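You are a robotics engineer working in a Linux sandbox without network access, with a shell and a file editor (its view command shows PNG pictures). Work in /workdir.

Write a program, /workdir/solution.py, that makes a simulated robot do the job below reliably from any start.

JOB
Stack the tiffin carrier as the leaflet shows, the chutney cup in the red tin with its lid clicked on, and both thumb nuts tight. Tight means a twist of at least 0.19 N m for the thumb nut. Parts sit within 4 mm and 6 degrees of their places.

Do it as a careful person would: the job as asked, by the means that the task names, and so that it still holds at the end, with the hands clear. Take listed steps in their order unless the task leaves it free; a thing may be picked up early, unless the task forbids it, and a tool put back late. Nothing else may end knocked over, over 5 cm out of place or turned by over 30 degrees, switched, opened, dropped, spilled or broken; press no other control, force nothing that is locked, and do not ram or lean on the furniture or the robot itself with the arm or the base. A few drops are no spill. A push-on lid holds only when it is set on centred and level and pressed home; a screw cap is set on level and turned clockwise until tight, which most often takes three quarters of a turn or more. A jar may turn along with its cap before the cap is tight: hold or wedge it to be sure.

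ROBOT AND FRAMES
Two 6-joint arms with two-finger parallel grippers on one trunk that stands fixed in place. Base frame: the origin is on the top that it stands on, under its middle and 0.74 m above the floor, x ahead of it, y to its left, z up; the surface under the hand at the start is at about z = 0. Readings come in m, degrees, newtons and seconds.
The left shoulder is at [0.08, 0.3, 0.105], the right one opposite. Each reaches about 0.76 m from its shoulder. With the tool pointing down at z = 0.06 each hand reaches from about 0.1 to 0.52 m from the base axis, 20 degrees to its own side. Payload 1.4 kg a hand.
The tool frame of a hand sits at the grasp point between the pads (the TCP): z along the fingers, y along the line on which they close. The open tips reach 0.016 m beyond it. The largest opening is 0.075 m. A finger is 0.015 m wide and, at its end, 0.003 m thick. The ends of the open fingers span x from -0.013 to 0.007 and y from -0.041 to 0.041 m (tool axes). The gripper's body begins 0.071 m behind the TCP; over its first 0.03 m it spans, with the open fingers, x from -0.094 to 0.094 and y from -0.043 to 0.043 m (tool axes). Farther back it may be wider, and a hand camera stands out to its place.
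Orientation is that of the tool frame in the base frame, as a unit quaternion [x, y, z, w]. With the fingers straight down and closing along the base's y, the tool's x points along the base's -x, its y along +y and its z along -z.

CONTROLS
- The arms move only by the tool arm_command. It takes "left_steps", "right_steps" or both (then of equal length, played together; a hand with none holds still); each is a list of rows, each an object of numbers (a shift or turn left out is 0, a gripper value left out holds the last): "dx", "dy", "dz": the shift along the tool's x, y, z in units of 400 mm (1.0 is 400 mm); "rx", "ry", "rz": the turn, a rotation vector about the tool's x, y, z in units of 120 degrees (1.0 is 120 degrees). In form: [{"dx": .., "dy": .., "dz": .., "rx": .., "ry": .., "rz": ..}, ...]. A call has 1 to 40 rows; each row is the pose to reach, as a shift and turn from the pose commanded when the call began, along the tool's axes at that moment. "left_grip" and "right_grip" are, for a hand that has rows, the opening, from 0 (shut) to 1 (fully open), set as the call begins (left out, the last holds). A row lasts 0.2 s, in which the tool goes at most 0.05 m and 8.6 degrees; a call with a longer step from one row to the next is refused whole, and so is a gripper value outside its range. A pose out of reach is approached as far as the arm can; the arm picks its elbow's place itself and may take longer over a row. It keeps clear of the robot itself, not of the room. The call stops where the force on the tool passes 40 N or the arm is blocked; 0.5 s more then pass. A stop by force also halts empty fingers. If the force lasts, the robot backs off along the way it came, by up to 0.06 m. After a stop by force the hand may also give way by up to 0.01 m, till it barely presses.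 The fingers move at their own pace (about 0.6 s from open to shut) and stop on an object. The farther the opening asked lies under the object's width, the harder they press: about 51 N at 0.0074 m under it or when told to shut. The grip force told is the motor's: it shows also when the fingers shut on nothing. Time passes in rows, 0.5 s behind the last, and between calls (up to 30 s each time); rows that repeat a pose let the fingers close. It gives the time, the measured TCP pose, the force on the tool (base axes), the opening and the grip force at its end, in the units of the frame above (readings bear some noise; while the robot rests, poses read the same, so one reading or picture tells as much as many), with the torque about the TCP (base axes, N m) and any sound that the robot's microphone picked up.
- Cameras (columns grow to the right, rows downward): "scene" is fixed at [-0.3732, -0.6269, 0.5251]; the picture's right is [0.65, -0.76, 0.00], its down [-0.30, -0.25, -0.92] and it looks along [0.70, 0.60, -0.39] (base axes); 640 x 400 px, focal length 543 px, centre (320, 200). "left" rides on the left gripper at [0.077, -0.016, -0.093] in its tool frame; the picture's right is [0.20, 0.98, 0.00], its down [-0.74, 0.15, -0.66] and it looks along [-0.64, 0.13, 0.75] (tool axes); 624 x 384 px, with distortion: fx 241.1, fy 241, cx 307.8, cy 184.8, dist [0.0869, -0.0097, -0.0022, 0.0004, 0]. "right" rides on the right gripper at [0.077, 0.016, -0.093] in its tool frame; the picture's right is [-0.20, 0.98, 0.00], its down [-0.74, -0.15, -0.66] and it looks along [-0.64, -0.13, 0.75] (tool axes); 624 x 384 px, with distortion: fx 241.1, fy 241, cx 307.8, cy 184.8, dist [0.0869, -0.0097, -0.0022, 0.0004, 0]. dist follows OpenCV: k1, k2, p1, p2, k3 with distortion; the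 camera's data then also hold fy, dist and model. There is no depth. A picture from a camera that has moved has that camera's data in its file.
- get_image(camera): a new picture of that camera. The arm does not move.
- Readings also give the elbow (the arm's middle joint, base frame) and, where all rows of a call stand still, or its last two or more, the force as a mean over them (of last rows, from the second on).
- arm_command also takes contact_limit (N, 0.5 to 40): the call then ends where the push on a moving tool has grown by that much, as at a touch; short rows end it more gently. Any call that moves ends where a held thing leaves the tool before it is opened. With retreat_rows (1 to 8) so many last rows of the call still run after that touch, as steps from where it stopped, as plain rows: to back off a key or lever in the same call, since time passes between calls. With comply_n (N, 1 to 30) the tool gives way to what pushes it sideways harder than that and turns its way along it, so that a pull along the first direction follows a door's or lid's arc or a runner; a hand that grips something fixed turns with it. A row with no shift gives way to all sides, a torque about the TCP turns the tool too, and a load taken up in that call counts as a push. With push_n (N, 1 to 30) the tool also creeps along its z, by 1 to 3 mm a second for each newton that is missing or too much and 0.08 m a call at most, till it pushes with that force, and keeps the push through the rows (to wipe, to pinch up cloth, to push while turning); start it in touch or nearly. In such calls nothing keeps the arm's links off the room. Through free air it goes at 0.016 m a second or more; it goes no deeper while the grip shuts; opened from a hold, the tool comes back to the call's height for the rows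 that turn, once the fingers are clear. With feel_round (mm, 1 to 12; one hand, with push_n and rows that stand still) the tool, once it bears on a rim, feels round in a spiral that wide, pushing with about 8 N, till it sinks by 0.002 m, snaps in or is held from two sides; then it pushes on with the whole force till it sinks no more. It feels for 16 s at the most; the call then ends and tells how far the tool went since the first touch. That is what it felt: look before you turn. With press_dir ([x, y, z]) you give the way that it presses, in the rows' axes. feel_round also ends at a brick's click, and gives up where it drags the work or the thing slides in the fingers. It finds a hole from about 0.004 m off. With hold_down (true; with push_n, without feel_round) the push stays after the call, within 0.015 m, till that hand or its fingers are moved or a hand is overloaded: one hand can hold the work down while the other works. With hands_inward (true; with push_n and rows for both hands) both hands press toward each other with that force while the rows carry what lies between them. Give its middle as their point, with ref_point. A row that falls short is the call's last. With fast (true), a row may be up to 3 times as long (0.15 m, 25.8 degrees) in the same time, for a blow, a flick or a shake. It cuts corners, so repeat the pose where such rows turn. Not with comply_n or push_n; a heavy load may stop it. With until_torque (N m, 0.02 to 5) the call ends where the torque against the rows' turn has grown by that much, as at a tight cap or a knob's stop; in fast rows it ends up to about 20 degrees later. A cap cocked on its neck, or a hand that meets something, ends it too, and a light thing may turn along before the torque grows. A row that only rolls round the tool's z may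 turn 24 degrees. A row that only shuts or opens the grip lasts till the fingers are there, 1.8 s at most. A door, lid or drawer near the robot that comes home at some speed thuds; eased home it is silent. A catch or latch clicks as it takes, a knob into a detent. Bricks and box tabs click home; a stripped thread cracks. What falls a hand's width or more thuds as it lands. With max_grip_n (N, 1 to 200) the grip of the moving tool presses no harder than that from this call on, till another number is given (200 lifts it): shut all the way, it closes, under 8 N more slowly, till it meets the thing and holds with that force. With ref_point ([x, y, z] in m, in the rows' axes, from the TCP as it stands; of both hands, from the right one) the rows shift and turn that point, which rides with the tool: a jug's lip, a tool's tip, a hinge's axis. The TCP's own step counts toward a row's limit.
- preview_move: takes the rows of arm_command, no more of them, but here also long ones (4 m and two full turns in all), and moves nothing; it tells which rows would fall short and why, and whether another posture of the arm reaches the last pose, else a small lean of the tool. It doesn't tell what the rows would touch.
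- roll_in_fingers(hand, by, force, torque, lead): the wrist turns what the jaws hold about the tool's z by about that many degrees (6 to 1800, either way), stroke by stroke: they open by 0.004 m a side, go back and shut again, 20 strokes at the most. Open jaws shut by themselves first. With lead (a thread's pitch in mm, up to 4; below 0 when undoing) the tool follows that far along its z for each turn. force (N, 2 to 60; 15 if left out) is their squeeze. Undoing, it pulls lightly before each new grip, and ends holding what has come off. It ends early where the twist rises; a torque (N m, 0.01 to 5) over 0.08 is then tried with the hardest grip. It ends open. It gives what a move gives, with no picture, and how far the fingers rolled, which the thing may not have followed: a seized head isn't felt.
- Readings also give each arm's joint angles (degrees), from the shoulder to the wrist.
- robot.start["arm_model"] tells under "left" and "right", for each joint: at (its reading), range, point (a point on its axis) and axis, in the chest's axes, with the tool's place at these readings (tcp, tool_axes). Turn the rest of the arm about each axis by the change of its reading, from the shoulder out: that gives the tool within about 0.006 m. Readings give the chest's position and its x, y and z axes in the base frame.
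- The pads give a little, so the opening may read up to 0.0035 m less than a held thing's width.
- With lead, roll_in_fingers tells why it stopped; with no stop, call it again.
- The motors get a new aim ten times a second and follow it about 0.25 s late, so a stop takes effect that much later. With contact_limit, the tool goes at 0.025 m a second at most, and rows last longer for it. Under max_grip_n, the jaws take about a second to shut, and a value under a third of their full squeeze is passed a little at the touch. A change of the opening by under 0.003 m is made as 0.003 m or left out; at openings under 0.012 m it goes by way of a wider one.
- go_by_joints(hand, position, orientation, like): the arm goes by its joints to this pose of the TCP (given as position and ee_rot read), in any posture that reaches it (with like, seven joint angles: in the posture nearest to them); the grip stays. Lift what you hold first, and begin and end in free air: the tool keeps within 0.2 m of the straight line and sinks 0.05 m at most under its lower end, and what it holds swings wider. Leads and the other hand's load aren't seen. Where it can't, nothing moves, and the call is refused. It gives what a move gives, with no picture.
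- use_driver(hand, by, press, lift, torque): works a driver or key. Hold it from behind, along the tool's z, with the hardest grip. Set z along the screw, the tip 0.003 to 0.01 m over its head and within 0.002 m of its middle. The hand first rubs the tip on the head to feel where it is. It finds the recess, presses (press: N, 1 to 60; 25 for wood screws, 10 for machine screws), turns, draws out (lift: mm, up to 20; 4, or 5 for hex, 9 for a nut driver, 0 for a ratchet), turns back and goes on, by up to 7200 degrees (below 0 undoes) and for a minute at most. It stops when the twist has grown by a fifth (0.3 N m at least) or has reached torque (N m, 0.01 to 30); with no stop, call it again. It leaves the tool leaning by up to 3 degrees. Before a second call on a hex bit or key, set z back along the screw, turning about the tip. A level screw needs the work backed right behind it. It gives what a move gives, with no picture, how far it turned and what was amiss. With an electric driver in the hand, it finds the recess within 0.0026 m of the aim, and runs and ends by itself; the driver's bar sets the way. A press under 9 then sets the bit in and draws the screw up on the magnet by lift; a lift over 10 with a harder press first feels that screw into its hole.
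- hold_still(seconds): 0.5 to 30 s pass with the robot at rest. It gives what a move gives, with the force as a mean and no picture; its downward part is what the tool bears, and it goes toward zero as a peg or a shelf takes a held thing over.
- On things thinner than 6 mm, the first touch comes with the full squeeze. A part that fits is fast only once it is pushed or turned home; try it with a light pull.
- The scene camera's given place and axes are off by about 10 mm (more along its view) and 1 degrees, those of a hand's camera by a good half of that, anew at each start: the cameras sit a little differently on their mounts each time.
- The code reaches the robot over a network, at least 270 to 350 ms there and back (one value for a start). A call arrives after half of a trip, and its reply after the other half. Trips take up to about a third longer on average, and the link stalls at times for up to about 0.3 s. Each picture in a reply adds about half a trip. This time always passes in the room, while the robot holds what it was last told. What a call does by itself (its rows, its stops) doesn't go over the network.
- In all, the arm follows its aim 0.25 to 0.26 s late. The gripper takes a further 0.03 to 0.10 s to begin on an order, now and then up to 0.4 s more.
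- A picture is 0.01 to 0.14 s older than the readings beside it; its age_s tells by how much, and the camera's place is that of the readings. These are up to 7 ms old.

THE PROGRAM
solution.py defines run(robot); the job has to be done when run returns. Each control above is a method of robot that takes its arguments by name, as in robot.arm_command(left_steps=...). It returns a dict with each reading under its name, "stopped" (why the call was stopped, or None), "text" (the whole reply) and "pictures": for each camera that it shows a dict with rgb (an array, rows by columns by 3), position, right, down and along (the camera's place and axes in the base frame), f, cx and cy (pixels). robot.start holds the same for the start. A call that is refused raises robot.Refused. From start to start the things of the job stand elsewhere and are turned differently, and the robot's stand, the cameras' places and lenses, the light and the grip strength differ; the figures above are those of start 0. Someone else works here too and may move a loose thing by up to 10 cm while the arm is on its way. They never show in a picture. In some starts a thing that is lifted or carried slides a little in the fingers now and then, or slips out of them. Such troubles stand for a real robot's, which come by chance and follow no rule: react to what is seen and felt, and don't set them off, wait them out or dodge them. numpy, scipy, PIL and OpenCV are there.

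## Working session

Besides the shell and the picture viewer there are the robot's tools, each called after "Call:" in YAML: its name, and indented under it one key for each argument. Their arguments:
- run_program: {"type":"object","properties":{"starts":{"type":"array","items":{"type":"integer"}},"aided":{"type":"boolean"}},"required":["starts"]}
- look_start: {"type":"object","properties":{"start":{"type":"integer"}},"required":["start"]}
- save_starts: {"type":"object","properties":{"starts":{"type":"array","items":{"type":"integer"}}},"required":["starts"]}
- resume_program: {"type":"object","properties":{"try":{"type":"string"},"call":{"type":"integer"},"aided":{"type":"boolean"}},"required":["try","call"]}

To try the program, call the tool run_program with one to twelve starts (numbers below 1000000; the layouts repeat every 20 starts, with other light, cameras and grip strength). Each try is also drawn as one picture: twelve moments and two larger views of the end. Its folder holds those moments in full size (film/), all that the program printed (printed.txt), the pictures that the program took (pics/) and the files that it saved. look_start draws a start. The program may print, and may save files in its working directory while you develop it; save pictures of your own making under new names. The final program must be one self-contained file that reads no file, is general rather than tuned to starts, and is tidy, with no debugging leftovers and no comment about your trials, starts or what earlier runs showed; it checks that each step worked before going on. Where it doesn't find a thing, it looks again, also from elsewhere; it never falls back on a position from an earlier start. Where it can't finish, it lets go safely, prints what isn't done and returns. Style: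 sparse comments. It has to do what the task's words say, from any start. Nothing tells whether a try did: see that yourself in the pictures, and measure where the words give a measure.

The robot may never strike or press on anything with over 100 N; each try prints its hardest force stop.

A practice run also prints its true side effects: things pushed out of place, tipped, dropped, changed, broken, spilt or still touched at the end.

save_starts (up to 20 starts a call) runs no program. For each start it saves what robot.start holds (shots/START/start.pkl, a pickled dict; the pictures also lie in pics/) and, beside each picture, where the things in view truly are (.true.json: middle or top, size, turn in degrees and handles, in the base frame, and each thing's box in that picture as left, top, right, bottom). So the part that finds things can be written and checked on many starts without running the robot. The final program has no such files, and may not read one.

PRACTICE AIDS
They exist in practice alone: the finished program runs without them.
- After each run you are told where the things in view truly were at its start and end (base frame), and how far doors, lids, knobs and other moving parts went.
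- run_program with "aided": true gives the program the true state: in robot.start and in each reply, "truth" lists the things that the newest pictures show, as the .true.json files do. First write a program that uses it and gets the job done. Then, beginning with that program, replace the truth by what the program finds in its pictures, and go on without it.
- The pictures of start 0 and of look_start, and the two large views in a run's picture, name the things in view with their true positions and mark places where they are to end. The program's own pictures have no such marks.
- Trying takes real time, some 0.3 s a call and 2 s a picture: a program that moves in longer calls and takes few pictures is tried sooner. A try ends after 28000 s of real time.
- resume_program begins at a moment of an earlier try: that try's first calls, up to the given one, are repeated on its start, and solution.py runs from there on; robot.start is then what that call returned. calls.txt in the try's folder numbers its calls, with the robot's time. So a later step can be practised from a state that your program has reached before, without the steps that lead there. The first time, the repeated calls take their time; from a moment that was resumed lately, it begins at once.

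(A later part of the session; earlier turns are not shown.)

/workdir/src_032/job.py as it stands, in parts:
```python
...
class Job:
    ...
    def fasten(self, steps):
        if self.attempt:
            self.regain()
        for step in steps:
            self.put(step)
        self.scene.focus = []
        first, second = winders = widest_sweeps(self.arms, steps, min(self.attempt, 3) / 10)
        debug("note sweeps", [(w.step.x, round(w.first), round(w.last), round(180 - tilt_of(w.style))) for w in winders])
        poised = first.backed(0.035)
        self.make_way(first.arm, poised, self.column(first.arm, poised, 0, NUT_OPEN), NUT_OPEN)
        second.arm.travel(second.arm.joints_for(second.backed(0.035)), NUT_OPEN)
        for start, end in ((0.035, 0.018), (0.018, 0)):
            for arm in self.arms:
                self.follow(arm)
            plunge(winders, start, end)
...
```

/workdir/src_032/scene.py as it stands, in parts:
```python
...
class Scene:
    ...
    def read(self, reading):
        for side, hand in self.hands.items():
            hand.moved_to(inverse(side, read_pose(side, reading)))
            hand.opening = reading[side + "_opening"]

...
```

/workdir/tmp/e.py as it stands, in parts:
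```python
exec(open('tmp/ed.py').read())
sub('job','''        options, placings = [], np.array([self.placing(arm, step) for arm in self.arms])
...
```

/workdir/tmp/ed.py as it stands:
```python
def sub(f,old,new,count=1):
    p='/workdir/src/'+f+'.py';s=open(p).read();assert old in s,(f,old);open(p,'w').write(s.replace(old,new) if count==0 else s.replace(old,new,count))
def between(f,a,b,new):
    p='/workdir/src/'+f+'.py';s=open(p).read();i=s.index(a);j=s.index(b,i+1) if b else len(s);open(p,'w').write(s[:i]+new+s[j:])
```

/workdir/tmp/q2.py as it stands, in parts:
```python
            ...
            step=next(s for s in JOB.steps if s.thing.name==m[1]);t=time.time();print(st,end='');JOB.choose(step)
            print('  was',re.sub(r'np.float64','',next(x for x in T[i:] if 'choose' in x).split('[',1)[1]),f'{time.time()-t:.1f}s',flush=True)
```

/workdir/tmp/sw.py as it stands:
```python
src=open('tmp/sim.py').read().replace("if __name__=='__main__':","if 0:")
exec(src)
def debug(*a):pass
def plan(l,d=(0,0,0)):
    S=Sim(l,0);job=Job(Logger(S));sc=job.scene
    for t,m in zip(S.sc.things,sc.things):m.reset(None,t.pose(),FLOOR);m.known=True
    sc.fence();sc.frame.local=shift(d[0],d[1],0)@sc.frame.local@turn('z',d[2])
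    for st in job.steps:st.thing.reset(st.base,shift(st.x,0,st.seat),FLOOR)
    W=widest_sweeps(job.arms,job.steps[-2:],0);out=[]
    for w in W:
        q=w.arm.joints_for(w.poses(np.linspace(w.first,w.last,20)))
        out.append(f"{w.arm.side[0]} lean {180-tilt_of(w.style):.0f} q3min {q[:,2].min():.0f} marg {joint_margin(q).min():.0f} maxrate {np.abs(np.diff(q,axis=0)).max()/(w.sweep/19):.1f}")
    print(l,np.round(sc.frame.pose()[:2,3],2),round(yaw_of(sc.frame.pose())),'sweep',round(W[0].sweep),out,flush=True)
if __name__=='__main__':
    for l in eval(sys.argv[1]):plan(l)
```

```bash
cd /workdir; export OMP_NUM_THREADS=1; python - <<'E'
exec(open('tmp/ed.py').read())
sub('job','min(self.attempt, 3) / 10)','min(self.attempt, 3) / 15)')
E
cat > tmp/sw3.py <<'E'
exec(open('tmp/sw.py').read().replace("if __name__=='__main__':\n    for l in eval","if 0:\n    for l in eval"))
for l,d in eval(sys.argv[1]):
    try:plan(l,d)
    except Setback as e:print(l,d,e)
E
(timeout 100 python tmp/sw3.py "[(16,(.024,-.012,0)),(16,(.048,-.024,0)),(16,(.07,-.07,0))]" > tmp/sw1.txt 2>&1 &); timeout 100 python tmp/sw3.py "[(1,(.03,0,0)),(1,(.06,0,0)),(1,(.1,0,0)),(0,(.05,0,0))]"; cat tmp/sw1.txt
```

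```text
1 [ 0.5 -0.1] 178 sweep 30 ['l lean 45 q3min 58 marg 32 maxrate 1.0', 'r lean 55 q3min 48 marg 23 maxrate 1.7']
1 [ 0.5 -0.1] 178 sweep 20 ['l lean 45 q3min 50 marg 25 maxrate 1.0', 'r lean 55 q3min 48 marg 23 maxrate 1.5']
1 (0.1, 0, 0) the hands can't get at both nuts
0 [0.4 0. ] 180 sweep 35 ['l lean 50 q3min 47 marg 22 maxrate 1.4', 'r lean 50 q3min 88 marg 49 maxrate 1.0']
16 [ 0.4 -0.2] -147 sweep 45 ['l lean 60 q3min 35 marg 10 maxrate 1.2', 'r lean 35 q3min 79 marg 6 maxrate 1.2']
16 (0.048, -0.024, 0) the hands can't get at both nuts
16 (0.07, -0.07, 0) the hands can't get at both nuts
```

```bash
cd /workdir; export OMP_NUM_THREADS=1; python final.py; cp solution.py final_033.py; rm -rf src_033; cp -r src src_033; diff final_032.py final_033.py; python -c "import ast;ast.parse(open('solution.py').read())"
```

```text
2513 lines; over 130: 0 over 120: 0 max 120
8a9
> from itertools import product
1727,1728c1728
<         self.sweep, self.friction = first - last, 0.09
<         self.home = apply(step.base.pose() @ turn("z", YIELD), (step.x, 0, NUT_SEAT))
---
>         self.sweep, self.friction, self.home = first - last, 0.09, self.centre()
1789c1789
<     """A winder for each nut, with the widest sweeps that keep the hands apart, less a spare share at each end."""
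---
>     """A winder for each nut, with wide sweeps that keep the hands apart and the elbows bent, less a spare share."""
1792c1792
<     for pair in (steps, steps[::-1]):
---
>     for pair, elbow in product((steps, steps[::-1]), (28, 48)):
1796,1797c1796,1798
<             able.append(strain(arm, poses, step.thread, NUT_OPEN, [step.thing]) < 3)
<             balls.append(arm.balls(arm.hand.joints_for(poses[able[-1]]), NUT_OPEN))
---
>             q = arm.hand.joints_for(poses)
>             able.append((strain(arm, poses, step.thread, NUT_OPEN, [step.thing]) < 3) & (q[..., 2] > elbow))
>             balls.append(arm.balls(q[able[-1]], NUT_OPEN))
1807,1808c1808,1810
<                 options.append((sweep - a - b, [Winder(arm, step, styles[style], *(headings[k] - ends))
<                                                 for arm, step, style, k in zip(arms, pair, (a, b), (i, j))]))
---
>                 winders = [Winder(arm, step, styles[style], *(headings[k] - ends))
>                            for arm, step, style, k in zip(arms, pair, (a, b), (i, j))]
>                 options.append((sweep - a - b + elbow, winders))
1832c1834
<         self.steps, self.attempt = leaflet(self.scene), 0
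---
>         self.steps, self.attempt, self.stand = leaflet(self.scene), 0, None
2324a2327,2336
>     def set_course(self, winders):
>         """Have the hands lead the carrier toward where it stood when the turning began, but only a short way."""
>         now = self.scene.frame.pose()
>         if self.stand is None:
>             self.stand = now @ turn("z", YIELD)
>         far, angle = gap(now, self.stand)
>         home = blend(now, self.stand, 0.012 / max(far + rad(angle) * ROD, 0.012))
>         for winder in winders:
>             winder.home = apply(home, (winder.step.x, 0, NUT_SEAT))
> 
2363a2376,2377
>             if max(norm(w.way_home()) for w in winders) > 0.028:
>                 raise Setback("the carrier is being dragged along")
2410c2424,2425
<         first, second = winders = widest_sweeps(self.arms, steps, min(self.attempt, 3) / 10)
---
>         first, second = winders = widest_sweeps(self.arms, steps, min(self.attempt, 3) / 15)
>         self.set_course(winders)
```

Call:
run_program:
  starts: [1054,1021,1036,1009]

```text
start 1054: the program ran to its end; ended at 1682 s after 711 calls; force stops 0; side effects: none; picture: runs/033_start1054/film.png
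truly, at the start (base frame, m): tiffin frame middle [0.423, -0.084, 0.106], turned 159.0 degrees; green tiffin tin middle [0.442, -0.47, 0.028], turned -86.0 degrees; blue tiffin tin middle [0.298, 0.22, 0.028], turned -95.0 degrees; yellow tiffin tin middle [0.298, -0.292, 0.028], turned -93.0 degrees; red tiffin tin middle [0.442, 0.22, 0.028], turned -84.0 degrees; chutney cup middle [0.487, 0.092, 0.016], turned 52.0 degrees; tiffin lid middle [0.442, -0.292, 0.017], turned -94.0 degrees; tiffin handle middle [0.298, -0.47, 0.025], turned -82.0 degrees; chutney cup lid middle [0.385, 0.085, 0.009], turned -90.0 degrees; thumb nut middle [0.32, 0.085, 0.011], turned -90.0 degrees; thumb nut middle [0.263, 0.085, 0.011], turned -90.0 degrees; large tiffin tray middle [0.37, -0.38, 0.006], turned -90.0 degrees; small tiffin tray middle [0.37, 0.175, 0.006], turned -90.0 degrees; tiffin leaflet middle [0.648, 0.266, 0.133], turned -90.0 degrees; roti cloth middle [0.206, 0.631, 0.013], its own corners [[0.13, 0.636, 0.001], [0.206, 0.678, 0.001], [0.332, 0.682, 0.001], [0.219, 0.58, 0.001]], 30% lying open
truly, at the end (base frame, m): tiffin frame middle [0.41, -0.089, 0.106], turned 153.0 degrees; green tiffin tin middle [0.41, -0.088, 0.029], turned -27.0 degrees; blue tiffin tin middle [0.41, -0.09, 0.071], turned -28.0 degrees; yellow tiffin tin middle [0.411, -0.088, 0.113], turned -27.0 degrees; red tiffin tin middle [0.411, -0.09, 0.155], turned 153.0 degrees; tiffin lid middle [0.411, -0.088, 0.186], turned -27.0 degrees; tiffin handle middle [0.409, -0.089, 0.218], turned -27.0 degrees; thumb nut middle [0.351, -0.059, 0.209], turned -69.0 degrees; thumb nut middle [0.469, -0.119, 0.209], turned 150.0 degrees; large tiffin tray middle [0.37, -0.38, 0.006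], turned -90.0 degrees; roti cloth middle [0.206, 0.631, 0.013], its own corners [[0.13, 0.636, 0.001], [0.206, 0.678, 0.001], [0.332, 0.682, 0.001], [0.219, 0.58, 0.001]], 30% lying open; small tiffin tray middle [0.37, 0.175, 0.006], turned -90.0 degrees
The carrier is stacked, the cup's lid has clicked, and the nuts took 0.40 and 0.30 N m.

start 1021: the program ran to its end; ended at 1858 s after 851 calls; force stops 0; side effects: none; picture: runs/033_start1021/film.png
truly, at the start (base frame, m): tiffin frame middle [0.428, -0.07, 0.106], turned 178.0 degrees; green tiffin tin middle [0.433, -0.465, 0.028], turned -89.0 degrees; blue tiffin tin middle [0.298, 0.22, 0.028], turned -95.0 degrees; yellow tiffin tin middle [0.298, -0.28, 0.028], turned -96.0 degrees; red tiffin tin middle [0.442, 0.22, 0.028], turned -84.0 degrees; chutney cup middle [0.465, 0.085, 0.016], turned -90.0 degrees; tiffin lid middle [0.442, -0.287, 0.017], turned -97.0 degrees; tiffin handle middle [0.29, -0.458, 0.025], turned -85.0 degrees; chutney cup lid middle [0.385, 0.085, 0.009], turned -90.0 degrees; thumb nut middle [0.32, 0.085, 0.011], turned -90.0 degrees; thumb nut middle [0.277, 0.073, 0.011], turned -172.0 degrees; large tiffin tray middle [0.366, -0.371, 0.006], turned -93.0 degrees; small tiffin tray middle [0.37, 0.175, 0.006], turned -90.0 degrees; tiffin leaflet middle [0.638, 0.248, 0.133], turned -91.0 degrees
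truly, at the end (base frame, m): tiffin frame middle [0.393, -0.054, 0.106], turned -167.0 degrees; green tiffin tin middle [0.393, -0.054, 0.029], turned 14.0 degrees; blue tiffin tin middle [0.393, -0.054, 0.071], turned -168.0 degrees; yellow tiffin tin middle [0.393, -0.052, 0.113], turned 13.0 degrees; red tiffin tin middle [0.392, -0.052, 0.155], turned -167.0 degrees; tiffin lid middle [0.393, -0.052, 0.186], turned 13.0 degrees; tiffin handle middle [0.392, -0.055, 0.218], turned 13.0 degrees; thumb nut middle [0.329, -0.069, 0.209], turned -143.0 degrees; thumb nut middle [0.457, -0.039, 0.209], turned -153.0 degrees; large tiffin tray middle [0.366, -0.371, 0.006], turned -93.0 degrees; small tiffin tray middle [0.37, 0.175, 0.006], turned -90.0 degrees
Setback: a hand couldn't follow its way.
The carrier is stacked, the cup's lid has clicked, and the nuts took 0.29 and 0.50 N m.

start 1036: the program ran to its end; ended at 1572 s after 665 calls; force stops 0; side effects: none; picture: runs/033_start1036/film.png
truly, at the start (base frame, m): tiffin frame middle [0.405, -0.179, 0.106], turned -147.0 degrees; green tiffin tin middle [0.442, -0.57, 0.028], turned -86.0 degrees; blue tiffin tin middle [0.275, 0.161, 0.029], turned -49.0 degrees; yellow tiffin tin middle [0.298, -0.392, 0.028], turned -93.0 degrees; red tiffin tin middle [0.442, 0.12, 0.028], turned -84.0 degrees; chutney cup middle [0.488, -0.038, 0.016], turned -74.0 degrees; tiffin lid middle [0.442, -0.392, 0.017], turned -94.0 degrees; tiffin handle middle [0.298, -0.57, 0.025], turned -82.0 degrees; chutney cup lid middle [0.385, -0.015, 0.009], turned -90.0 degrees; thumb nut middle [0.32, -0.015, 0.011], turned -90.0 degrees; thumb nut middle [0.248, -0.032, 0.011], turned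 57.0 degrees; large tiffin tray middle [0.37, -0.48, 0.006], turned -90.0 degrees; small tiffin tray middle [0.37, 0.075, 0.006], turned -90.0 degrees; tiffin leaflet middle [0.649, 0.131, 0.133], turned -90.0 degrees; roti cloth middle [0.206, 0.531, 0.013], its own corners [[0.13, 0.536, 0.001], [0.206, 0.578, 0.001], [0.332, 0.582, 0.001], [0.219, 0.48, 0.001]], 30% lying open
truly, at the end (base frame, m): tiffin frame middle [0.403, -0.183, 0.106], turned -154.0 degrees; green tiffin tin middle [0.404, -0.182, 0.029], turned 25.0 degrees; blue tiffin tin middle [0.403, -0.183, 0.071], turned -155.0 degrees; yellow tiffin tin middle [0.403, -0.182, 0.113], turned 25.0 degrees; red tiffin tin middle [0.404, -0.182, 0.155], turned -154.0 degrees; tiffin lid middle [0.404, -0.183, 0.186], turned -154.0 degrees; tiffin handle middle [0.403, -0.184, 0.218], turned 26.0 degrees; thumb nut middle [0.344, -0.212, 0.209], turned -92.0 degrees; thumb nut middle [0.463, -0.154, 0.209], turned 49.0 degrees; roti cloth middle [0.206, 0.531, 0.013], its own corners [[0.13, 0.536, 0.001], [0.206, 0.578, 0.001], [0.332, 0.582, 0.001], [0.219, 0.48, 0.001]], 30% lying open; large tiffin tray middle [0.37, -0.48, 0.006], turned -90.0 degrees
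The carrier is stacked, the cup's lid has clicked, and the nuts took 0.45 and 0.30 N m.

start 1009: the program ran to its end; ended at 1750 s after 730 calls; force stops 0; side effects: none; picture: runs/033_start1009/film.png
truly, at the start (base frame, m): tiffin frame middle [0.288, 0.025, 0.106], turned -5.0 degrees; green tiffin tin middle [0.4, -0.352, 0.028], turned -78.0 degrees; blue tiffin tin middle [0.248, 0.32, 0.028], turned -95.0 degrees; yellow tiffin tin middle [0.233, -0.196, 0.028], turned -85.0 degrees; red tiffin tin middle [0.392, 0.32, 0.028], turned -84.0 degrees; chutney cup middle [0.415, 0.185, 0.016], turned -90.0 degrees; tiffin lid middle [0.376, -0.176, 0.017], turned -86.0 degrees; tiffin handle middle [0.257, -0.372, 0.025], turned -74.0 degrees; chutney cup lid middle [0.332, 0.171, 0.009], turned 127.0 degrees; thumb nut middle [0.27, 0.185, 0.011], turned -90.0 degrees; thumb nut middle [0.223, 0.165, 0.011], turned 121.0 degrees; small tiffin tray middle [0.32, 0.275, 0.006], turned -90.0 degrees; large tiffin tray middle [0.316, -0.273, 0.006], turned -82.0 degrees; tiffin leaflet middle [0.598, 0.361, 0.133], turned -90.0 degrees
truly, at the end (base frame, m): tiffin frame middle [0.268, 0.024, 0.106], turned -18.0 degrees; green tiffin tin middle [0.269, 0.026, 0.029], turned -18.0 degrees; blue tiffin tin middle [0.268, 0.024, 0.071], turned 162.0 degrees; yellow tiffin tin middle [0.268, 0.024, 0.113], turned 162.0 degrees; red tiffin tin middle [0.269, 0.024, 0.155], turned 161.0 degrees; tiffin lid middle [0.268, 0.025, 0.185], turned -18.0 degrees; tiffin handle middle [0.268, 0.024, 0.218], turned -19.0 degrees; thumb nut middle [0.331, 0.004, 0.209], turned -114.0 degrees; thumb nut middle [0.206, 0.045, 0.209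], turned 44.0 degrees; large tiffin tray middle [0.316, -0.273, 0.006], turned -82.0 degrees; small tiffin tray middle [0.32, 0.275, 0.006], turned -90.0 degrees; roti cloth middle [0.156, 0.731, 0.013], its own corners [[0.08, 0.736, 0.001], [0.156, 0.778, 0.001], [0.282, 0.782, 0.001], [0.169, 0.68, 0.001]], 30% lying open; tiffin leaflet middle [0.598, 0.361, 0.133], turned -90.0 degrees
Setback: the red tin has been moved.
The carrier is stacked, the cup's lid has clicked, and the nuts took 0.37 and 0.44 N m.
```

```bash
cd /workdir; export OMP_NUM_THREADS=1; grep -v -E "arm_command|get_image" runs/033_start1021/calls.txt; awk '{print $1,$2,substr($4,1,3)}' runs/033_start1021/calls.txt | sed -n '440,851p' | tr '\n' ';' | sed 's/arm/A/g; s/get/p/g' | cut -c1-6000; python - <<'E'
import cv2,numpy as np
ims=[cv2.imread(f'/workdir/runs/{r}/film.png')[600:1000,0:640] for r in ('033_start1054','033_start1021','033_start1036','033_start1009','032_start1018','032_start1019')]
cv2.imwrite('/workdir/tmp/a.png',np.vstack([np.hstack(ims[:3]),np.hstack(ims[3:])]))
E
```

```text
665 1496.4 s go_by_joints
668 1499.4 s go_by_joints
671 1502.9 s go_by_joints
440 1021.5 A;441 1021.8 p;442 1030.7 A;443 1036.1 A;444 1039.3 A;445 1039.6 p;446 1040.5 p;447 1042.1 A;448 1045.7 A;449 1046.0 p;450 1046.8 p;451 1051.2 A;452 1051.5 p;453 1052.4 p;454 1054.7 A;455 1055.0 p;456 1055.9 p;457 1060.2 A;458 1060.5 p;459 1061.3 p;460 1064.7 A;461 1065.0 p;462 1065.9 p;463 1069.8 A;464 1071.0 A;465 1072.6 A;466 1072.9 p;467 1073.7 p;468 1074.5 p;469 1082.7 A;470 1083.0 p;471 1083.8 p;472 1090.8 A;473 1091.1 p;474 1099.7 A;475 1105.8 A;476 1110.6 A;477 1112.8 A;478 1113.1 p;479 1113.8 p;480 1116.4 A;481 1116.7 p;482 1117.5 p;483 1120.0 A;484 1122.3 A;485 1122.5 p;486 1126.0 A;487 1128.8 A;488 1129.1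 p;489 1132.5 A;490 1135.5 A;491 1135.8 p;492 1139.2 A;493 1142.0 A;494 1142.3 p;495 1145.7 A;496 1148.5 A;497 1148.8 p;498 1152.2 A;499 1155.4 A;500 1155.7 p;501 1159.1 A;502 1162.0 A;503 1162.2 p;504 1165.7 A;505 1168.5 A;506 1168.8 p;507 1172.2 A;508 1175.0 A;509 1175.3 p;510 1178.7 A;511 1181.5 A;512 1181.8 p;513 1185.3 A;514 1188.1 A;515 1188.4 p;516 1191.8 A;517 1194.6 A;518 1194.9 p;519 1198.9 A;520 1201.7 A;521 1202.0 p;522 1205.4 A;523 1208.2 A;524 1208.5 p;525 1211.9 A;526 1215.0 A;527 1215.3 p;528 1218.7 A;529 1221.5 A;530 1221.8 p;531 1225.3 A;532 1228.1 A;533 1228.4 p;534 1231.8 A;535 1234.1 A;536 1234.4 p;537 1240.1 A;538 1241.3 A;539 1242.3 A;540 1242.6 p;541 1243.3 p;542 1245.9 A;543 1246.2 p;544 1249.6 A;545 1252.4 A;546 1252.7 p;547 1256.2 A;548 1259.2 A;549 1259.5 p;550 1262.9 A;551 1265.3 A;552 1265.6 p;553 1271.2 A;554 1272.4 A;555 1273.6 A;556 1273.9 p;557 1274.6 p;558 1277.2 A;559 1277.5 p;560 1280.9 A;561 1284.0 A;562 1284.2 p;563 1287.6 A;564 1290.8 A;565 1291.1 p;566 1294.6 A;567 1297.6 A;568 1297.9 p;569 1301.3 A;570 1304.3 A;571 1304.6 p;572 1308.0 A;573 1310.8 A;574 1311.1 p;575 1314.7 A;576 1317.1 A;577 1317.4 p;578 1323.0 A;579 1324.2 A;580 1325.5 A;581 1325.8 p;582 1326.5 p;583 1329.3 A;584 1329.6 p;585 1332.9 A;586 1335.7 A;587 1336.0 p;588 1339.4 A;589 1342.4 A;590 1342.7 p;591 1346.6 A;592 1348.8 A;593 1349.1 p;594 1354.7 A;595 1355.7 A;596 1356.7 A;597 1357.0 p;598 1357.8 p;599 1360.7 A;600 1360.9 p;601 1364.3 A;602 1367.3 A;603 1367.6 p;604 1371.0 A;605 1374.0 A;606 1374.3 p;607 1377.7 A;608 1379.9 A;609 1380.1 p;610 1385.8 A;611 1387.0 A;612 1388.1 A;613 1388.4 p;614 1389.1 p;615 1391.6 A;616 1391.9 p;617 1395.3 A;618 1398.3 A;619 1398.5 p;620 1401.9 A;621 1404.7 A;622 1405.0 p;623 1408.4 A;624 1411.2 A;625 1411.5 p;626 1415.0 A;627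 1418.0 A;628 1418.3 p;629 1421.7 A;630 1424.8 A;631 1425.2 p;632 1428.5 A;633 1430.9 A;634 1431.1 p;635 1436.8 A;636 1438.0 A;637 1439.2 A;638 1439.5 p;639 1440.2 p;640 1442.7 A;641 1443.0 p;642 1446.4 A;643 1449.2 A;644 1449.5 p;645 1453.0 A;646 1455.8 A;647 1456.1 p;648 1460.1 A;649 1463.0 A;650 1463.3 p;651 1466.7 A;652 1469.5 A;653 1469.8 p;654 1473.2 A;655 1476.1 A;656 1476.4 p;657 1479.8 A;658 1482.5 A;659 1482.8 p;660 1486.4 A;661 1489.2 A;662 1489.5 p;663 1492.8 A;664 1495.4 A;665 1496.4 go_;666 1496.7 p;667 1498.4 A;668 1499.4 go_;669 1500.6 A;670 1501.9 A;671 1502.9 go_;672 1504.1 A;673 1505.9 A;674 1512.5 A;675 1512.8 p;676 1520.8 A;677 1521.1 p;678 1530.3 p;679 1531.2 p;680 1539.1 A;681 1541.5 A;682 1547.6 A;683 1550.0 A;684 1550.2 p;685 1550.9 p;686 1553.5 A;687 1553.8 p;688 1554.5 p;689 1557.1 A;690 1559.3 A;691 1559.6 p;692 1563.0 A;693 1565.8 A;694 1566.1 p;695 1569.5 A;696 1572.3 A;697 1572.6 p;698 1576.1 A;699 1578.9 A;700 1579.2 p;701 1582.6 A;702 1585.4 A;703 1585.7 p;704 1589.0 A;705 1591.9 A;706 1592.1 p;707 1595.6 A;708 1598.3 A;709 1598.6 p;710 1602.1 A;711 1604.9 A;712 1605.2 p;713 1608.6 A;714 1609.8 A;715 1611.0 A;716 1613.8 A;717 1614.1 p;718 1616.6 A;719 1618.9 A;720 1620.9 A;721 1623.4 A;722 1624.4 A;723 1624.7 p;724 1627.7 A;725 1628.9 A;726 1631.8 A;727 1634.0 A;728 1635.2 A;729 1635.5 p;730 1638.8 A;731 1640.0 A;732 1642.8 A;733 1645.0 A;734 1646.2 A;735 1646.5 p;736 1649.7 A;737 1650.9 A;738 1653.7 A;739 1655.9 A;740 1657.1 A;741 1657.4 p;742 1660.6 A;743 1661.8 A;744 1664.6 A;745 1666.8 A;746 1668.7 A;747 1669.0 p;748 1672.1 A;749 1673.3 A;750 1676.2 A;751 1678.4 A;752 1680.0 A;753 1680.2 p;754 1683.5 A;755 1684.7 A;756 1687.5 A;757 1689.7 A;758 1690.9 A;759 1691.2 p;760 1694.5 A;761 1695.7 A;762 1698.5 A;763 1700.7 A;764 1701.9 A;765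 1702.2 p;766 1705.4 A;767 1706.6 A;768 1709.4 A;769 1711.6 A;770 1712.8 A;771 1713.1 p;772 1716.3 A;773 1717.5 A;774 1720.3 A;775 1722.5 A;776 1723.7 A;777 1723.9 p;778 1727.1 A;779 1728.3 A;780 1731.1 A;781 1733.3 A;782 1734.5 A;783 1734.8 p;784 1738.0 A;785 1739.3 A;786 1742.1 A;787 1744.3 A;788 1745.5 A;789 1745.8 p;790 1748.9 A;791 1750.1 A;792 1752.7 A;793 1755.1 A;794 1756.3 A;795 1756.6 p;796 1759.8 A;797 1761.0 A;798 1763.0 A;799 1765.0 A;800 1767.0 A;801 1769.0 A;802 1770.5 A;803 1771.7 A;804 1772.0 p;805 1775.1 A;806 1776.3 A;807 1779.1 A;808 1781.3 A;809 1782.5 A;810 1782.7 p;811 1785.9 A;812 1787.1 A;813 1789.9 A;814 1792.1 A;815 1793.3 A;816 1793.6 p;817 1796.7 A;818 1797.9 A;819 1800.5 A;820 1802.9 A;821 1804.1 A;822 1804.4 p;823 1807.5 A;824 1808.7 A;825 1810.9 A;826 1812.9 A;827 1814.9 A;828 1815.9 A;829 1817.1 A;830 1817.4 p;831 1820.4 A;832 1821.6 A;833 1823.6 A;834 1825.1 A;835 1826.3 A;836 1826.6 p;837 1829.4 A;838 1830.6 A;839 1832.6 A;840 1834.6 A;841 1835.8 A;842 1837.0 A;843 1837.2 p;844 1837.9 p;845 1840.5 A;846 1842.8 A;847 1843.0 p;848 1843.7 p;849 1850.7 A;850 1855.7 A;851 1858.3 A;
```

View /workdir/tmp/a.png

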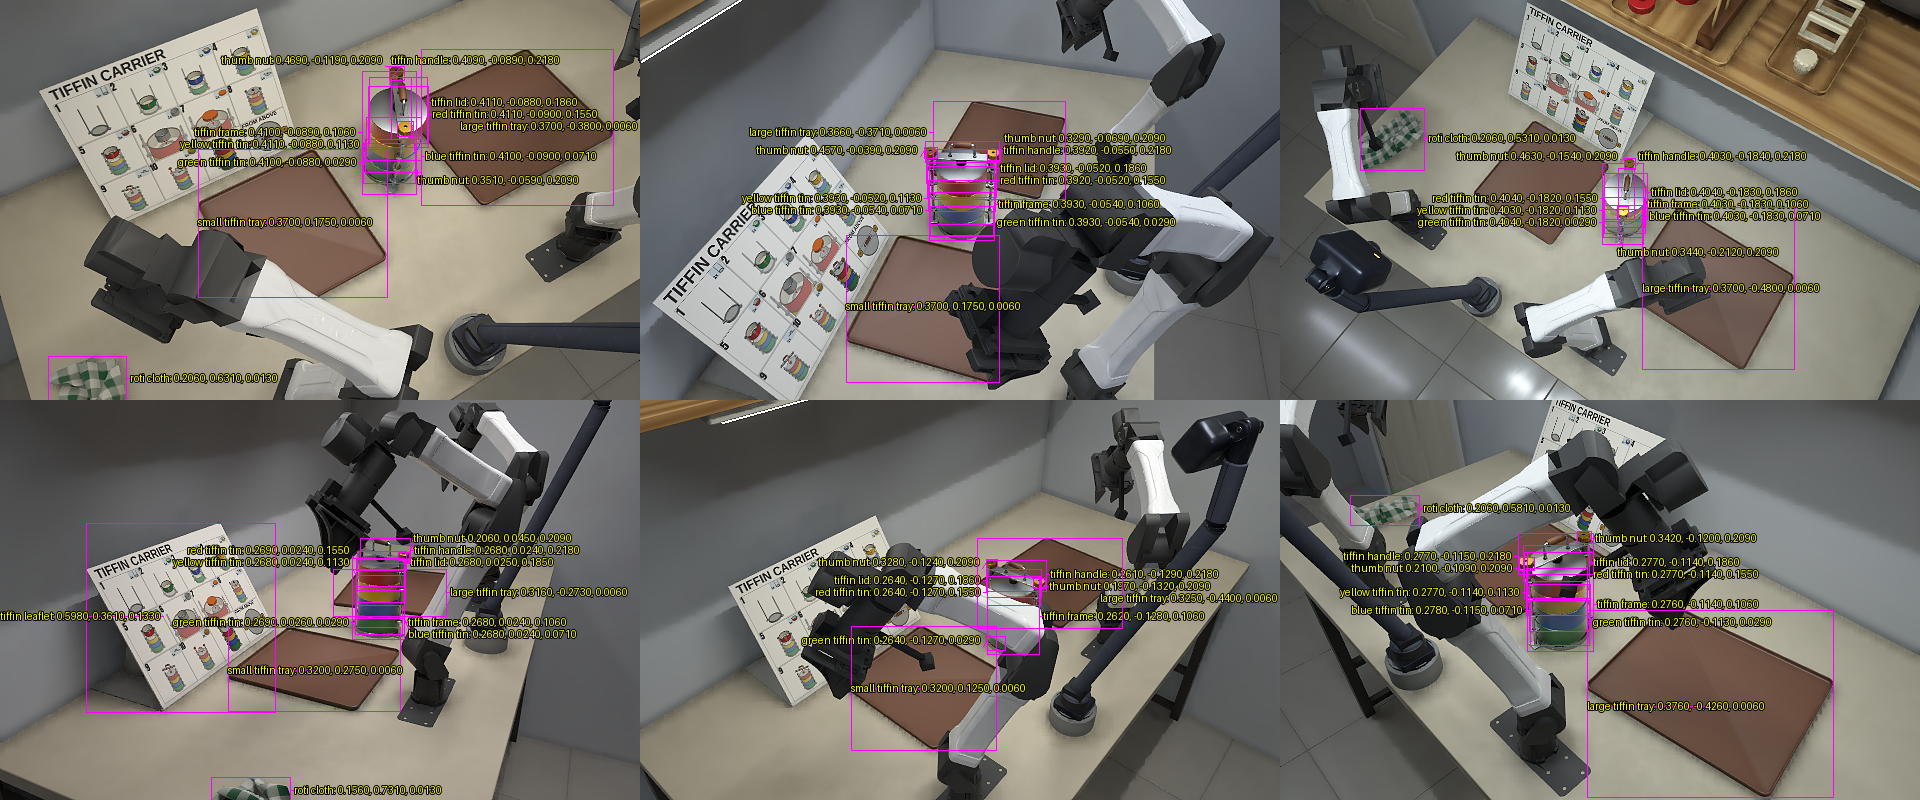

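```bash
cd /workdir; export OMP_NUM_THREADS=1; ls runs/033_start1021/pics | grep png | sort -n | awk 'NR%12==0' | tr '\n' ' '; timeout 300 python tmp/replay.py 033_start1021 520 960 .428 -.070 178 1 | sed 's/np.float64//g' | paste - - | sed 's/  */ /g' | cut -c1-220 | awk 'NR%2==1 || (NR>70 && NR<90)'
```

```text
032_left.png 073_left.png 097_left.png 130_left.png 155_right.png 184_right.png 213_right.png 234_right.png 265_left.png 284_left.png 316_right.png 336_right.png 365_right.png 386_left.png 415_left.png 435_left.png 461_right.png 482_right.png 509_right.png 533_left.png 568_left.png 603_right.png 637_right.png 670_right.png 704_left.png 743_right.png 782_left.png 856_left.png 522_left.png 2 2 [429. -67.] 177 [(209.0), (209.0)]	 q [-49. -9. 142. -44. 30. 16.] margin 33.0 nut in tool [10.9 80.5 13.2] lean 89 y-axis [0.95 0.16 0.27] tcp [281. -65. 197.] room 84.6
525_left.png 2 3 [426. -71.] 178 [(208.0), (208.7)]	 q [-37. -18. 115. -7. -4. -98.] margin 20.0 nut in tool [ 60. 183.8 30.9] lean 89 y-axis [-0.08 -0.09 -0.99] tcp [384. 14. 385.] room 167.0
531_right.png 2 2 [432. -71.] 181 [(207.8), (208.5)]	 q [ 19. 16. 68. 51. -28. -33.] margin 37.0 nut in tool [12.9 -0.5 53.9] lean 51 y-axis [-0.87 0.49 -0.08] tcp [479. -95. 252.] room 12.1
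534_right.png 2 2 [432. -69.] 180 [(207.9), (208.5)]	 q [ 21. 17. 70. 48. -27. -33.] margin 40.0 nut in tool [14.6 -1.9 40. ] lean 52 y-axis [-0.87 0.49 -0.09] tcp [484. -84. 245.] room 6.9
540_right.png 2 3 [432. -71.] 181 [(207.6), (208.5)]	 q [ 19. 32. 48. 68. -40. -54.] margin 20.0 nut in tool [13.6 -6.4 17.3] lean 50 y-axis [-0.99 0.14 -0.08] tcp [491. -72. 230.] room 3.8
547_right.png 2 3 [430. -72.] 182 [(207.5), (208.3)]	 q [ 18. 31. 50. 68. -40. -55.] margin 20.0 nut in tool [10.4 -4.4 20. ] lean 50 y-axis [-0.99 0.14 -0.07] tcp [490. -75. 229.] room 5.5
553_right.png 2 3 [430. -71.] 181 [(207.5), (208.4)]	 q [ 19. 30. 50. 67. -40. -55.] margin 21.0 nut in tool [10.3 -4.9 20.5] lean 50 y-axis [-0.99 0.14 -0.07] tcp [488. -76. 229.] room 4.7
559_right.png 2 2 [429. -73.] 183 [(207.5), (208.4)]	 q [ 19. 31. 50. 67. -40. -54.] margin 21.0 nut in tool [10.4 -3.5 19.1] lean 50 y-axis [-0.99 0.15 -0.08] tcp [488. -74. 228.] room 5.3
565_right.png 2 2 [428. -77.] 186 [(207.4), (208.4)]	 q [ 19. 30. 51. 67. -40. -55.] margin 21.0 nut in tool [ 9.3 -2.7 18.8] lean 50 y-axis [-0.99 0.14 -0.08] tcp [488. -75. 227.] room 5.4
571_right.png 2 3 [426. -77.] 187 [(207.3), (208.4)]	 q [ 19. 30. 51. 67. -40. -54.] margin 21.0 nut in tool [ 9.7 -1.4 19.6] lean 50 y-axis [-0.99 0.15 -0.08] tcp [487. -75. 228.] room 6.4
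578_right.png 2 3 [426. -78.] 188 [(207.2), (208.4)]	 q [ 19. 29. 52. 67. -40. -54.] margin 21.0 nut in tool [10.7 -3.2 19.2] lean 50 y-axis [-0.99 0.14 -0.08] tcp [484. -74. 229.] room 4.4
584_right.png 2 2 [426. -79.] 188 [(207.2), (208.3)]	 q [ 19. 29. 52. 66. -40. -55.] margin 22.0 nut in tool [10.8 -2.9 19. ] lean 50 y-axis [-0.99 0.14 -0.08] tcp [484. -74. 229.] room 4.6
590_left.png 2 4 [423. -83.] 190 [(207.1), (208.2)]	 q [-58. 14. 77. 39. -17. -18.] margin 49.0 nut in tool [ 8. 2.1 18.9] lean 50 y-axis [ 0.57 0.82 -0.03] tcp [350. -87. 227.] room 10.5
595_right.png 2 2 [426. -78.] 191 [(207.0), (208.2)]	 q [ 23. 19. 70. 46. -25. -30.] margin 42.0 nut in tool [ 6.4 0.9 15.2] lean 50 y-axis [-0.87 0.48 -0.06] tcp [486. -68. 223.] room 0.1
600_left.png 2 4 [427. -82.] 194 [(206.9), (208.1)]	 q [-62. 23. 64. 52. -33. -37.] margin 36.0 nut in tool [ 7. -1.5 19. ] lean 50 y-axis [ 0.25 0.97 -0.04] tcp [354. -90. 226.] room 9.5
606_left.png 2 4 [426. -83.] 194 [(206.9), (208.0)]	 q [-58. 16. 75. 39. -17. -18.] margin 49.0 nut in tool [ 8.1 2.3 19.5] lean 51 y-axis [ 0.57 0.82 -0.03] tcp [353. -92. 227.] room 10.8
612_right.png 2 2 [425. -74.] 189 [(206.7), (208.0)]	 q [ 23. 19. 70. 46. -25. -30.] margin 42.0 nut in tool [ 5. -0.1 17.3] lean 50 y-axis [-0.88 0.48 -0.06] tcp [484. -68. 223.] room -0.2
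617_right.png 2 3 [425. -75.] 193 [(206.6), (208.0)]	 q [ 20. 29. 52. 66. -40. -54.] margin 22.0 nut in tool [ 5. -3.3 22.1] lean 50 y-axis [-0.99 0.14 -0.08] tcp [483. -70. 226.] room 3.8
623_right.png 2 3 [425. -75.] 193 [(206.5), (207.9)]	 q [ 20. 29. 54. 65. -40. -53.] margin 23.0 nut in tool [ 5.6 -3.1 21.2] lean 50 y-axis [-0.99 0.15 -0.08] tcp [482. -68. 226.] room 3.8
629_right.png 2 3 [423. -76.] 194 [(206.5), (207.9)]	 q [ 20. 28. 55. 64. -39. -53.] margin 24.0 nut in tool [ 5. -4.5 20.6] lean 50 y-axis [-0.99 0.15 -0.08] tcp [479. -67. 225.] room 2.2
636_left.png 2 4 [425. -72.] 191 [(206.5), (207.7)]	 q [-56. 12. 80. 37. -14. -16.] margin 51.0 nut in tool [ 4.7 -2.6 18.2] lean 50 y-axis [ 0.58 0.81 -0.05] tcp [354. -72. 224.] room 7.2
639_left.png 2 4 [424. -73.] 190 [(206.4), (207.7)]	 q [-62. 21. 67. 52. -34. -37.] margin 36.0 nut in tool [ 5.9 2.5 20.1] lean 50 y-axis [ 0.25 0.97 -0.04] tcp [348. -80. 226.] room 9.7
646_left.png 2 4 [422. -73.] 192 [(206.3), (207.7)]	 q [-62. 20. 68. 51. -34. -37.] margin 37.0 nut in tool [ 6.4 -0.5 19.4] lean 50 y-axis [ 0.25 0.97 -0.04] tcp [349. -79. 226.] room 9.5
653_left.png 2 4 [425. -72.] 191 [(206.2), (207.6)]	 q [-56. 12. 80. 37. -14. -16.] margin 51.0 nut in tool [ 5.6 -2.7 19.9] lean 50 y-axis [ 0.59 0.8 -0.06] tcp [353. -71. 225.] room 8.9
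656_right.png 2 3 [423. -71.] 193 [(206.1), (207.6)]	 q [ 20. 28. 55. 64. -39. -53.] margin 24.0 nut in tool [ 4. -3. 24.] lean 50 y-axis [-0.98 0.15 -0.09] tcp [479. -67. 227.] room 3.6
662_right.png 2 3 [422. -71.] 193 [(206.0), (207.5)]	 q [ 20. 28. 55. 64. -39. -53.] margin 24.0 nut in tool [ 3.5 -2.4 22.8] lean 50 y-axis [-0.98 0.15 -0.08] tcp [479. -66. 226.] room 4.4
669_left.png 2 4 [424. -69.] 192 [(206.0), (207.4)]	 q [-56. 12. 81. 37. -14. -16.] margin 51.0 nut in tool [ 5. -2.6 17.5] lean 50 y-axis [ 0.59 0.81 -0.06] tcp [354. -70. 223.] room 7.0
672_left.png 2 4 [422. -69.] 191 [(206.0), (207.4)]	 q [-62. 20. 68. 51. -34. -37.] margin 37.0 nut in tool [ 5.2 1.7 18.7] lean 50 y-axis [ 0.25 0.97 -0.03] tcp [347. -77. 225.] room 8.2
678_left.png 2 4 [421. -69.] 192 [(205.9), (207.3)]	 q [-62. 20. 67. 51. -34. -37.] margin 37.0 nut in tool [ 6.6 1.6 17.8] lean 49 y-axis [ 0.25 0.97 -0.04] tcp [348. -78. 225.] room 8.6
685_left.png 2 4 [421. -69.] 193 [(205.9), (207.3)]	 q [-62. 20. 68. 51. -34. -37.] margin 37.0 nut in tool [ 6.3 1.5 18.8] lean 49 y-axis [ 0.25 0.97 -0.04] tcp [347. -78. 226.] room 9.0
691_left.png 2 4 [420. -70.] 192 [(205.8), (207.2)]	 q [-58. 12. 80. 38. -17. -18.] margin 50.0 nut in tool [ 5.4 2.2 18.5] lean 50 y-axis [ 0.57 0.82 -0.04] tcp [347. -75. 225.] room 8.2
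696_right.png 8 2 [422. -66.] 190 [(205.7), (207.1)]	 q [ 23. 19. 71. 46. -26. -30.] margin 42.0 nut in tool [ 0.7 4.5 19. ] lean 50 y-axis [-0.87 0.49 -0.04] tcp [483. -65. 221.] room 3.3
701_right.png 2 2 [422. -65.] 193 [(205.7), (207.1)]	 q [ 20. 28. 55. 64. -39. -53.] margin 24.0 nut in tool [ 0.7 -2.9 26.5] lean 50 y-axis [-0.98 0.16 -0.08] tcp [478. -64. 226.] room 3.6
707_right.png 2 3 [420. -65.] 192 [(205.7), (207.0)]	 q [ 21. 28. 56. 63. -39. -52.] margin 25.0 nut in tool [ 3.1 -2.2 24.2] lean 50 y-axis [-0.98 0.16 -0.08] tcp [478. -62. 226.] room 4.5
713_right.png 2 2 [422. -63.] 192 [(205.7), (206.9)]	 q [ 21. 27. 56. 63. -39. -52.] margin 25.0 nut in tool [ 2.4 -3.8 25.3] lean 50 y-axis [-0.98 0.16 -0.08] tcp [477. -61. 226.] room 2.7
720_right.png 2 2 [421. -62.] 192 [(205.7), (206.9)]	 q [ 21. 27. 58. 62. -39. -52.] margin 26.0 nut in tool [ 1.3 -5.4 26.8] lean 50 y-axis [-0.98 0.16 -0.08] tcp [475. -62. 226.] room 1.2
724_left.png 2 4 [421. -64.] 190 [(205.7), (206.8)]	 q [-62. 17. 73. 49. -33. -37.] margin 39.0 nut in tool [ 1. -2.2 18.6] lean 49 y-axis [ 0.26 0.96 -0.05] tcp [345. -66. 221.] room 5.4
733_left.png 2 4 [414. -66.] 187 [(205.6), (206.8)]	 q [ -30. -4. 106. 31. 41. -113.] margin 5.0 nut in tool [-18.6 7.6 85.8] lean 59 y-axis [-0.86 0.16 -0.48] tcp [334. -10. 270.] room 46.3
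735_right.png 2 3 [409. -62.] 189 [(205.4), (206.6)]	 q [ -4. 22. 86. 81. -70. 43.] margin 7.0 nut in tool [ 25.1 -46.6 92.8] lean 72 y-axis [0.83 0.16 0.54] tcp [ 395. -158. 243.] room 57.9
736_right.png 2 4 [408. -63.] 190 [(205.3), (206.5)]	 q [ -4. 22. 86. 82. -70. 43.] margin 6.0 nut in tool [ 24.2 -48. 91.5] lean 71 y-axis [0.83 0.16 0.53] tcp [ 395. -159. 244.] room 58.1
737_left.png 2 5 [410. -65.] 187 [(205.3), (206.5)]	 q [ -30. -4. 106. 31. 41. -113.] margin 5.0 nut in tool [-17.1 7.2 85.9] lean 58 y-axis [-0.86 0.17 -0.48] tcp [332. -9. 269.] room 47.4
742_left.png 2 4 [411. -67.] 187 [(205.3), (206.4)]	 q [-35. 18. 71. 35. 19. 11.] margin 46.0 nut in tool [ 5.2 0.5 47. ] lean 55 y-axis [ 0.84 0.53 -0.03] tcp [458. -26. 240.] room 14.9
743_right.png 12 1 [427. -64.] 188 [(205.3), (206.4)]	 q [ 32. -17. 103. 43. -13. -18.] margin 45.0 nut in tool [ 4.7 -6.2 58. ] lean 52 y-axis [-0.79 0.61 -0.04] tcp [ 330. -101. 248.] room 31.1
745_left.png 2 3 [412. -68.] 189 [(205.0), (206.5)]	 q [-36. 21. 70. 33. 18. 10.] margin 45.0 nut in tool [ 6.8 -0.8 29.5] lean 55 y-axis [ 0.84 0.53 -0.02] tcp [468. -38. 231.] room 11.5
746_right.png 12 1 [418. -68.] 189 [(205.0), (206.5)]	 q [ 34. -16. 105. 39. -12. -17.] margin 49.0 nut in tool [12.1 -5.4 30.8] lean 52 y-axis [-0.79 0.61 -0.04] tcp [338. -87. 237.] room 18.0
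749_right.png 12 0 [418. -68.] 189 [(205.0), (206.5)]	 q [ 29. -8. 100. 45. -30. -36.] margin 43.0 nut in tool [ 9.6 -6.8 10.4] lean 51 y-axis [-0.95 0.31 -0.05] tcp [346. -77. 222.] room 7.3
753_right.png 12 0 [418. -68.] 189 [(205.0), (206.5)]	 q [ 28. -8. 100. 45. -30. -36.] margin 43.0 nut in tool [ 8.7 -6.3 11.2] lean 51 y-axis [-0.95 0.31 -0.05] tcp [346. -79. 222.] room 7.4
756_right.png 12 0 [418. -68.] 189 [(205.0), (206.5)]	 q [ 29. -8. 100. 45. -30. -36.] margin 43.0 nut in tool [ 8.7 -7.9 11.1] lean 51 y-axis [-0.95 0.31 -0.05] tcp [345. -78. 222.] room 5.9
759_right.png 12 1 [431. -62.] 211 [(205.1), (206.5)]	 q [ 29. -8. 100. 45. -30. -36.] margin 43.0 nut in tool [ 17. -34. 6.] lean 51 y-axis [-0.95 0.31 -0.05] tcp [344. -79. 224.] room 9.0
762_left.png 8 3 [415. -74.] 183 [(204.9), (206.5)]	 q [-42. 23. 71. 29. -2. -4.] margin 46.0 nut in tool [ 1. -5.9 15.5] lean 55 y-axis [ 0.62 0.78 -0.02] tcp [475. -55. 218.] room 2.3
765_right.png 12 0 [403. -70.] 188 [(204.9), (206.5)]	 q [ 29. -9. 101. 45. -29. -36.] margin 43.0 nut in tool [11.3 3.7 10.6] lean 51 y-axis [-0.95 0.31 -0.05] tcp [342. -79. 224.] room 6.7
768_right.png 12 1 [403. -67.] 191 [(204.8), (206.5)]	 q [ 29. -9. 101. 45. -30. -36.] margin 43.0 nut in tool [10.8 3.5 10.4] lean 50 y-axis [-0.95 0.31 -0.05] tcp [341. -80. 224.] room 6.1
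771_right.png 12 0 [403. -67.] 191 [(204.8), (206.5)]	 q [ 29. -9. 101. 45. -29. -36.] margin 43.0 nut in tool [10.4 2.9 10.3] lean 50 y-axis [-0.95 0.31 -0.05] tcp [341. -80. 223.] room 5.7
776_right.png 12 1 [403. -68.] 189 [(204.8), (206.6)]	 q [ 29. -9. 101. 45. -29. -36.] margin 43.0 nut in tool [11.6 2.9 11.5] lean 50 y-axis [-0.95 0.31 -0.05] tcp [341. -79. 225.] room 7.3
788_left.png 2 4 [409. -70.] 188 [(204.7), (206.6)]	 q [-33. 31. 56. 45. 35. 27.] margin 31.0 nut in tool [ 4.1 1.1 12.9] lean 55 y-axis [ 0.97 0.23 -0. ] tcp [472. -50. 219.] room 6.4
801_left.png 2 4 [408. -67.] 192 [(204.6), (206.6)]	 q [-32. 31. 56. 45. 36. 27.] margin 31.0 nut in tool [ 6.6 0.1 13.1] lean 55 y-axis [ 0.97 0.23 -0. ] tcp [472. -44. 221.] room 8.4
813_left.png 2 4 [407. -65.] 194 [(204.5), (206.6)]	 q [-31. 29. 59. 44. 36. 27.] margin 34.0 nut in tool [ 3.3 1. 14.1] lean 55 y-axis [ 0.97 0.24 -0.01] tcp [469. -37. 219.] room 6.4
825_left.png 2 4 [407. -61.] 197 [(204.4), (206.6)]	 q [-31. 28. 61. 44. 36. 28.] margin 36.0 nut in tool [ 4.9 0.2 12.3] lean 55 y-axis [0.97 0.23 0. ] tcp [469. -31. 220.] room 6.6
837_left.png 2 4 [406. -57.] 200 [(204.3), (206.5)]	 q [-30. 26. 63. 44. 37. 29.] margin 38.0 nut in tool [ 4.9 2.4 11.8] lean 55 y-axis [ 0.97 0.23 -0. ] tcp [464. -25. 219.] room 6.3
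850_left.png 2 4 [405. -54.] 203 [(204.2), (206.5)]	 q [-30. 25. 65. 44. 37. 29.] margin 40.0 nut in tool [ 4.1 1.4 12.2] lean 55 y-axis [0.97 0.23 0. ] tcp [463. -18. 219.] room 5.9
865_right.png 12 1 [403. -54.] 199 [(204.2), (206.5)]	 q [ 41. -15. 107. 36. 6. -2.] margin 52.0 nut in tool [13.8 6.3 15.6] lean 51 y-axis [-0.59 0.8 -0.03] tcp [342. -81. 229.] room 10.3
877_right.png 2 2 [399. -50.] 202 [(204.2), (206.4)]	 q [ 43. -16. 107. 36. 9. 2.] margin 52.0 nut in tool [10.6 6.9 12.9] lean 51 y-axis [-0.55 0.83 -0.05] tcp [339. -81. 225.] room 8.1
891_left.png 2 4 [400. -53.] 198 [(204.2), (206.4)]	 q [-31. 21. 73. 36. 32. 21.] margin 48.0 nut in tool [ 4. 1. 13.2] lean 56 y-axis [ 0.93 0.35 -0.01] tcp [459. -21. 219.] room 6.7
905_left.png 2 4 [398. -53.] 195 [(204.1), (206.4)]	 q [-38. 15. 82. 26. 9. 3.] margin 57.0 nut in tool [ 1.2 1.9 12.6] lean 55 y-axis [ 0.74 0.68 -0.02] tcp [455. -26. 217.] room 4.1
909_left.png 2 2 [396. -52.] 204 [(204.1), (206.4)]	 q [-34. 11. 81. 33. 20. 12.] margin 55.0 nut in tool [10.2 5.6 38.7] lean 55 y-axis [ 0.84 0.54 -0.01] tcp [439. -3. 239.] room 14.5
```

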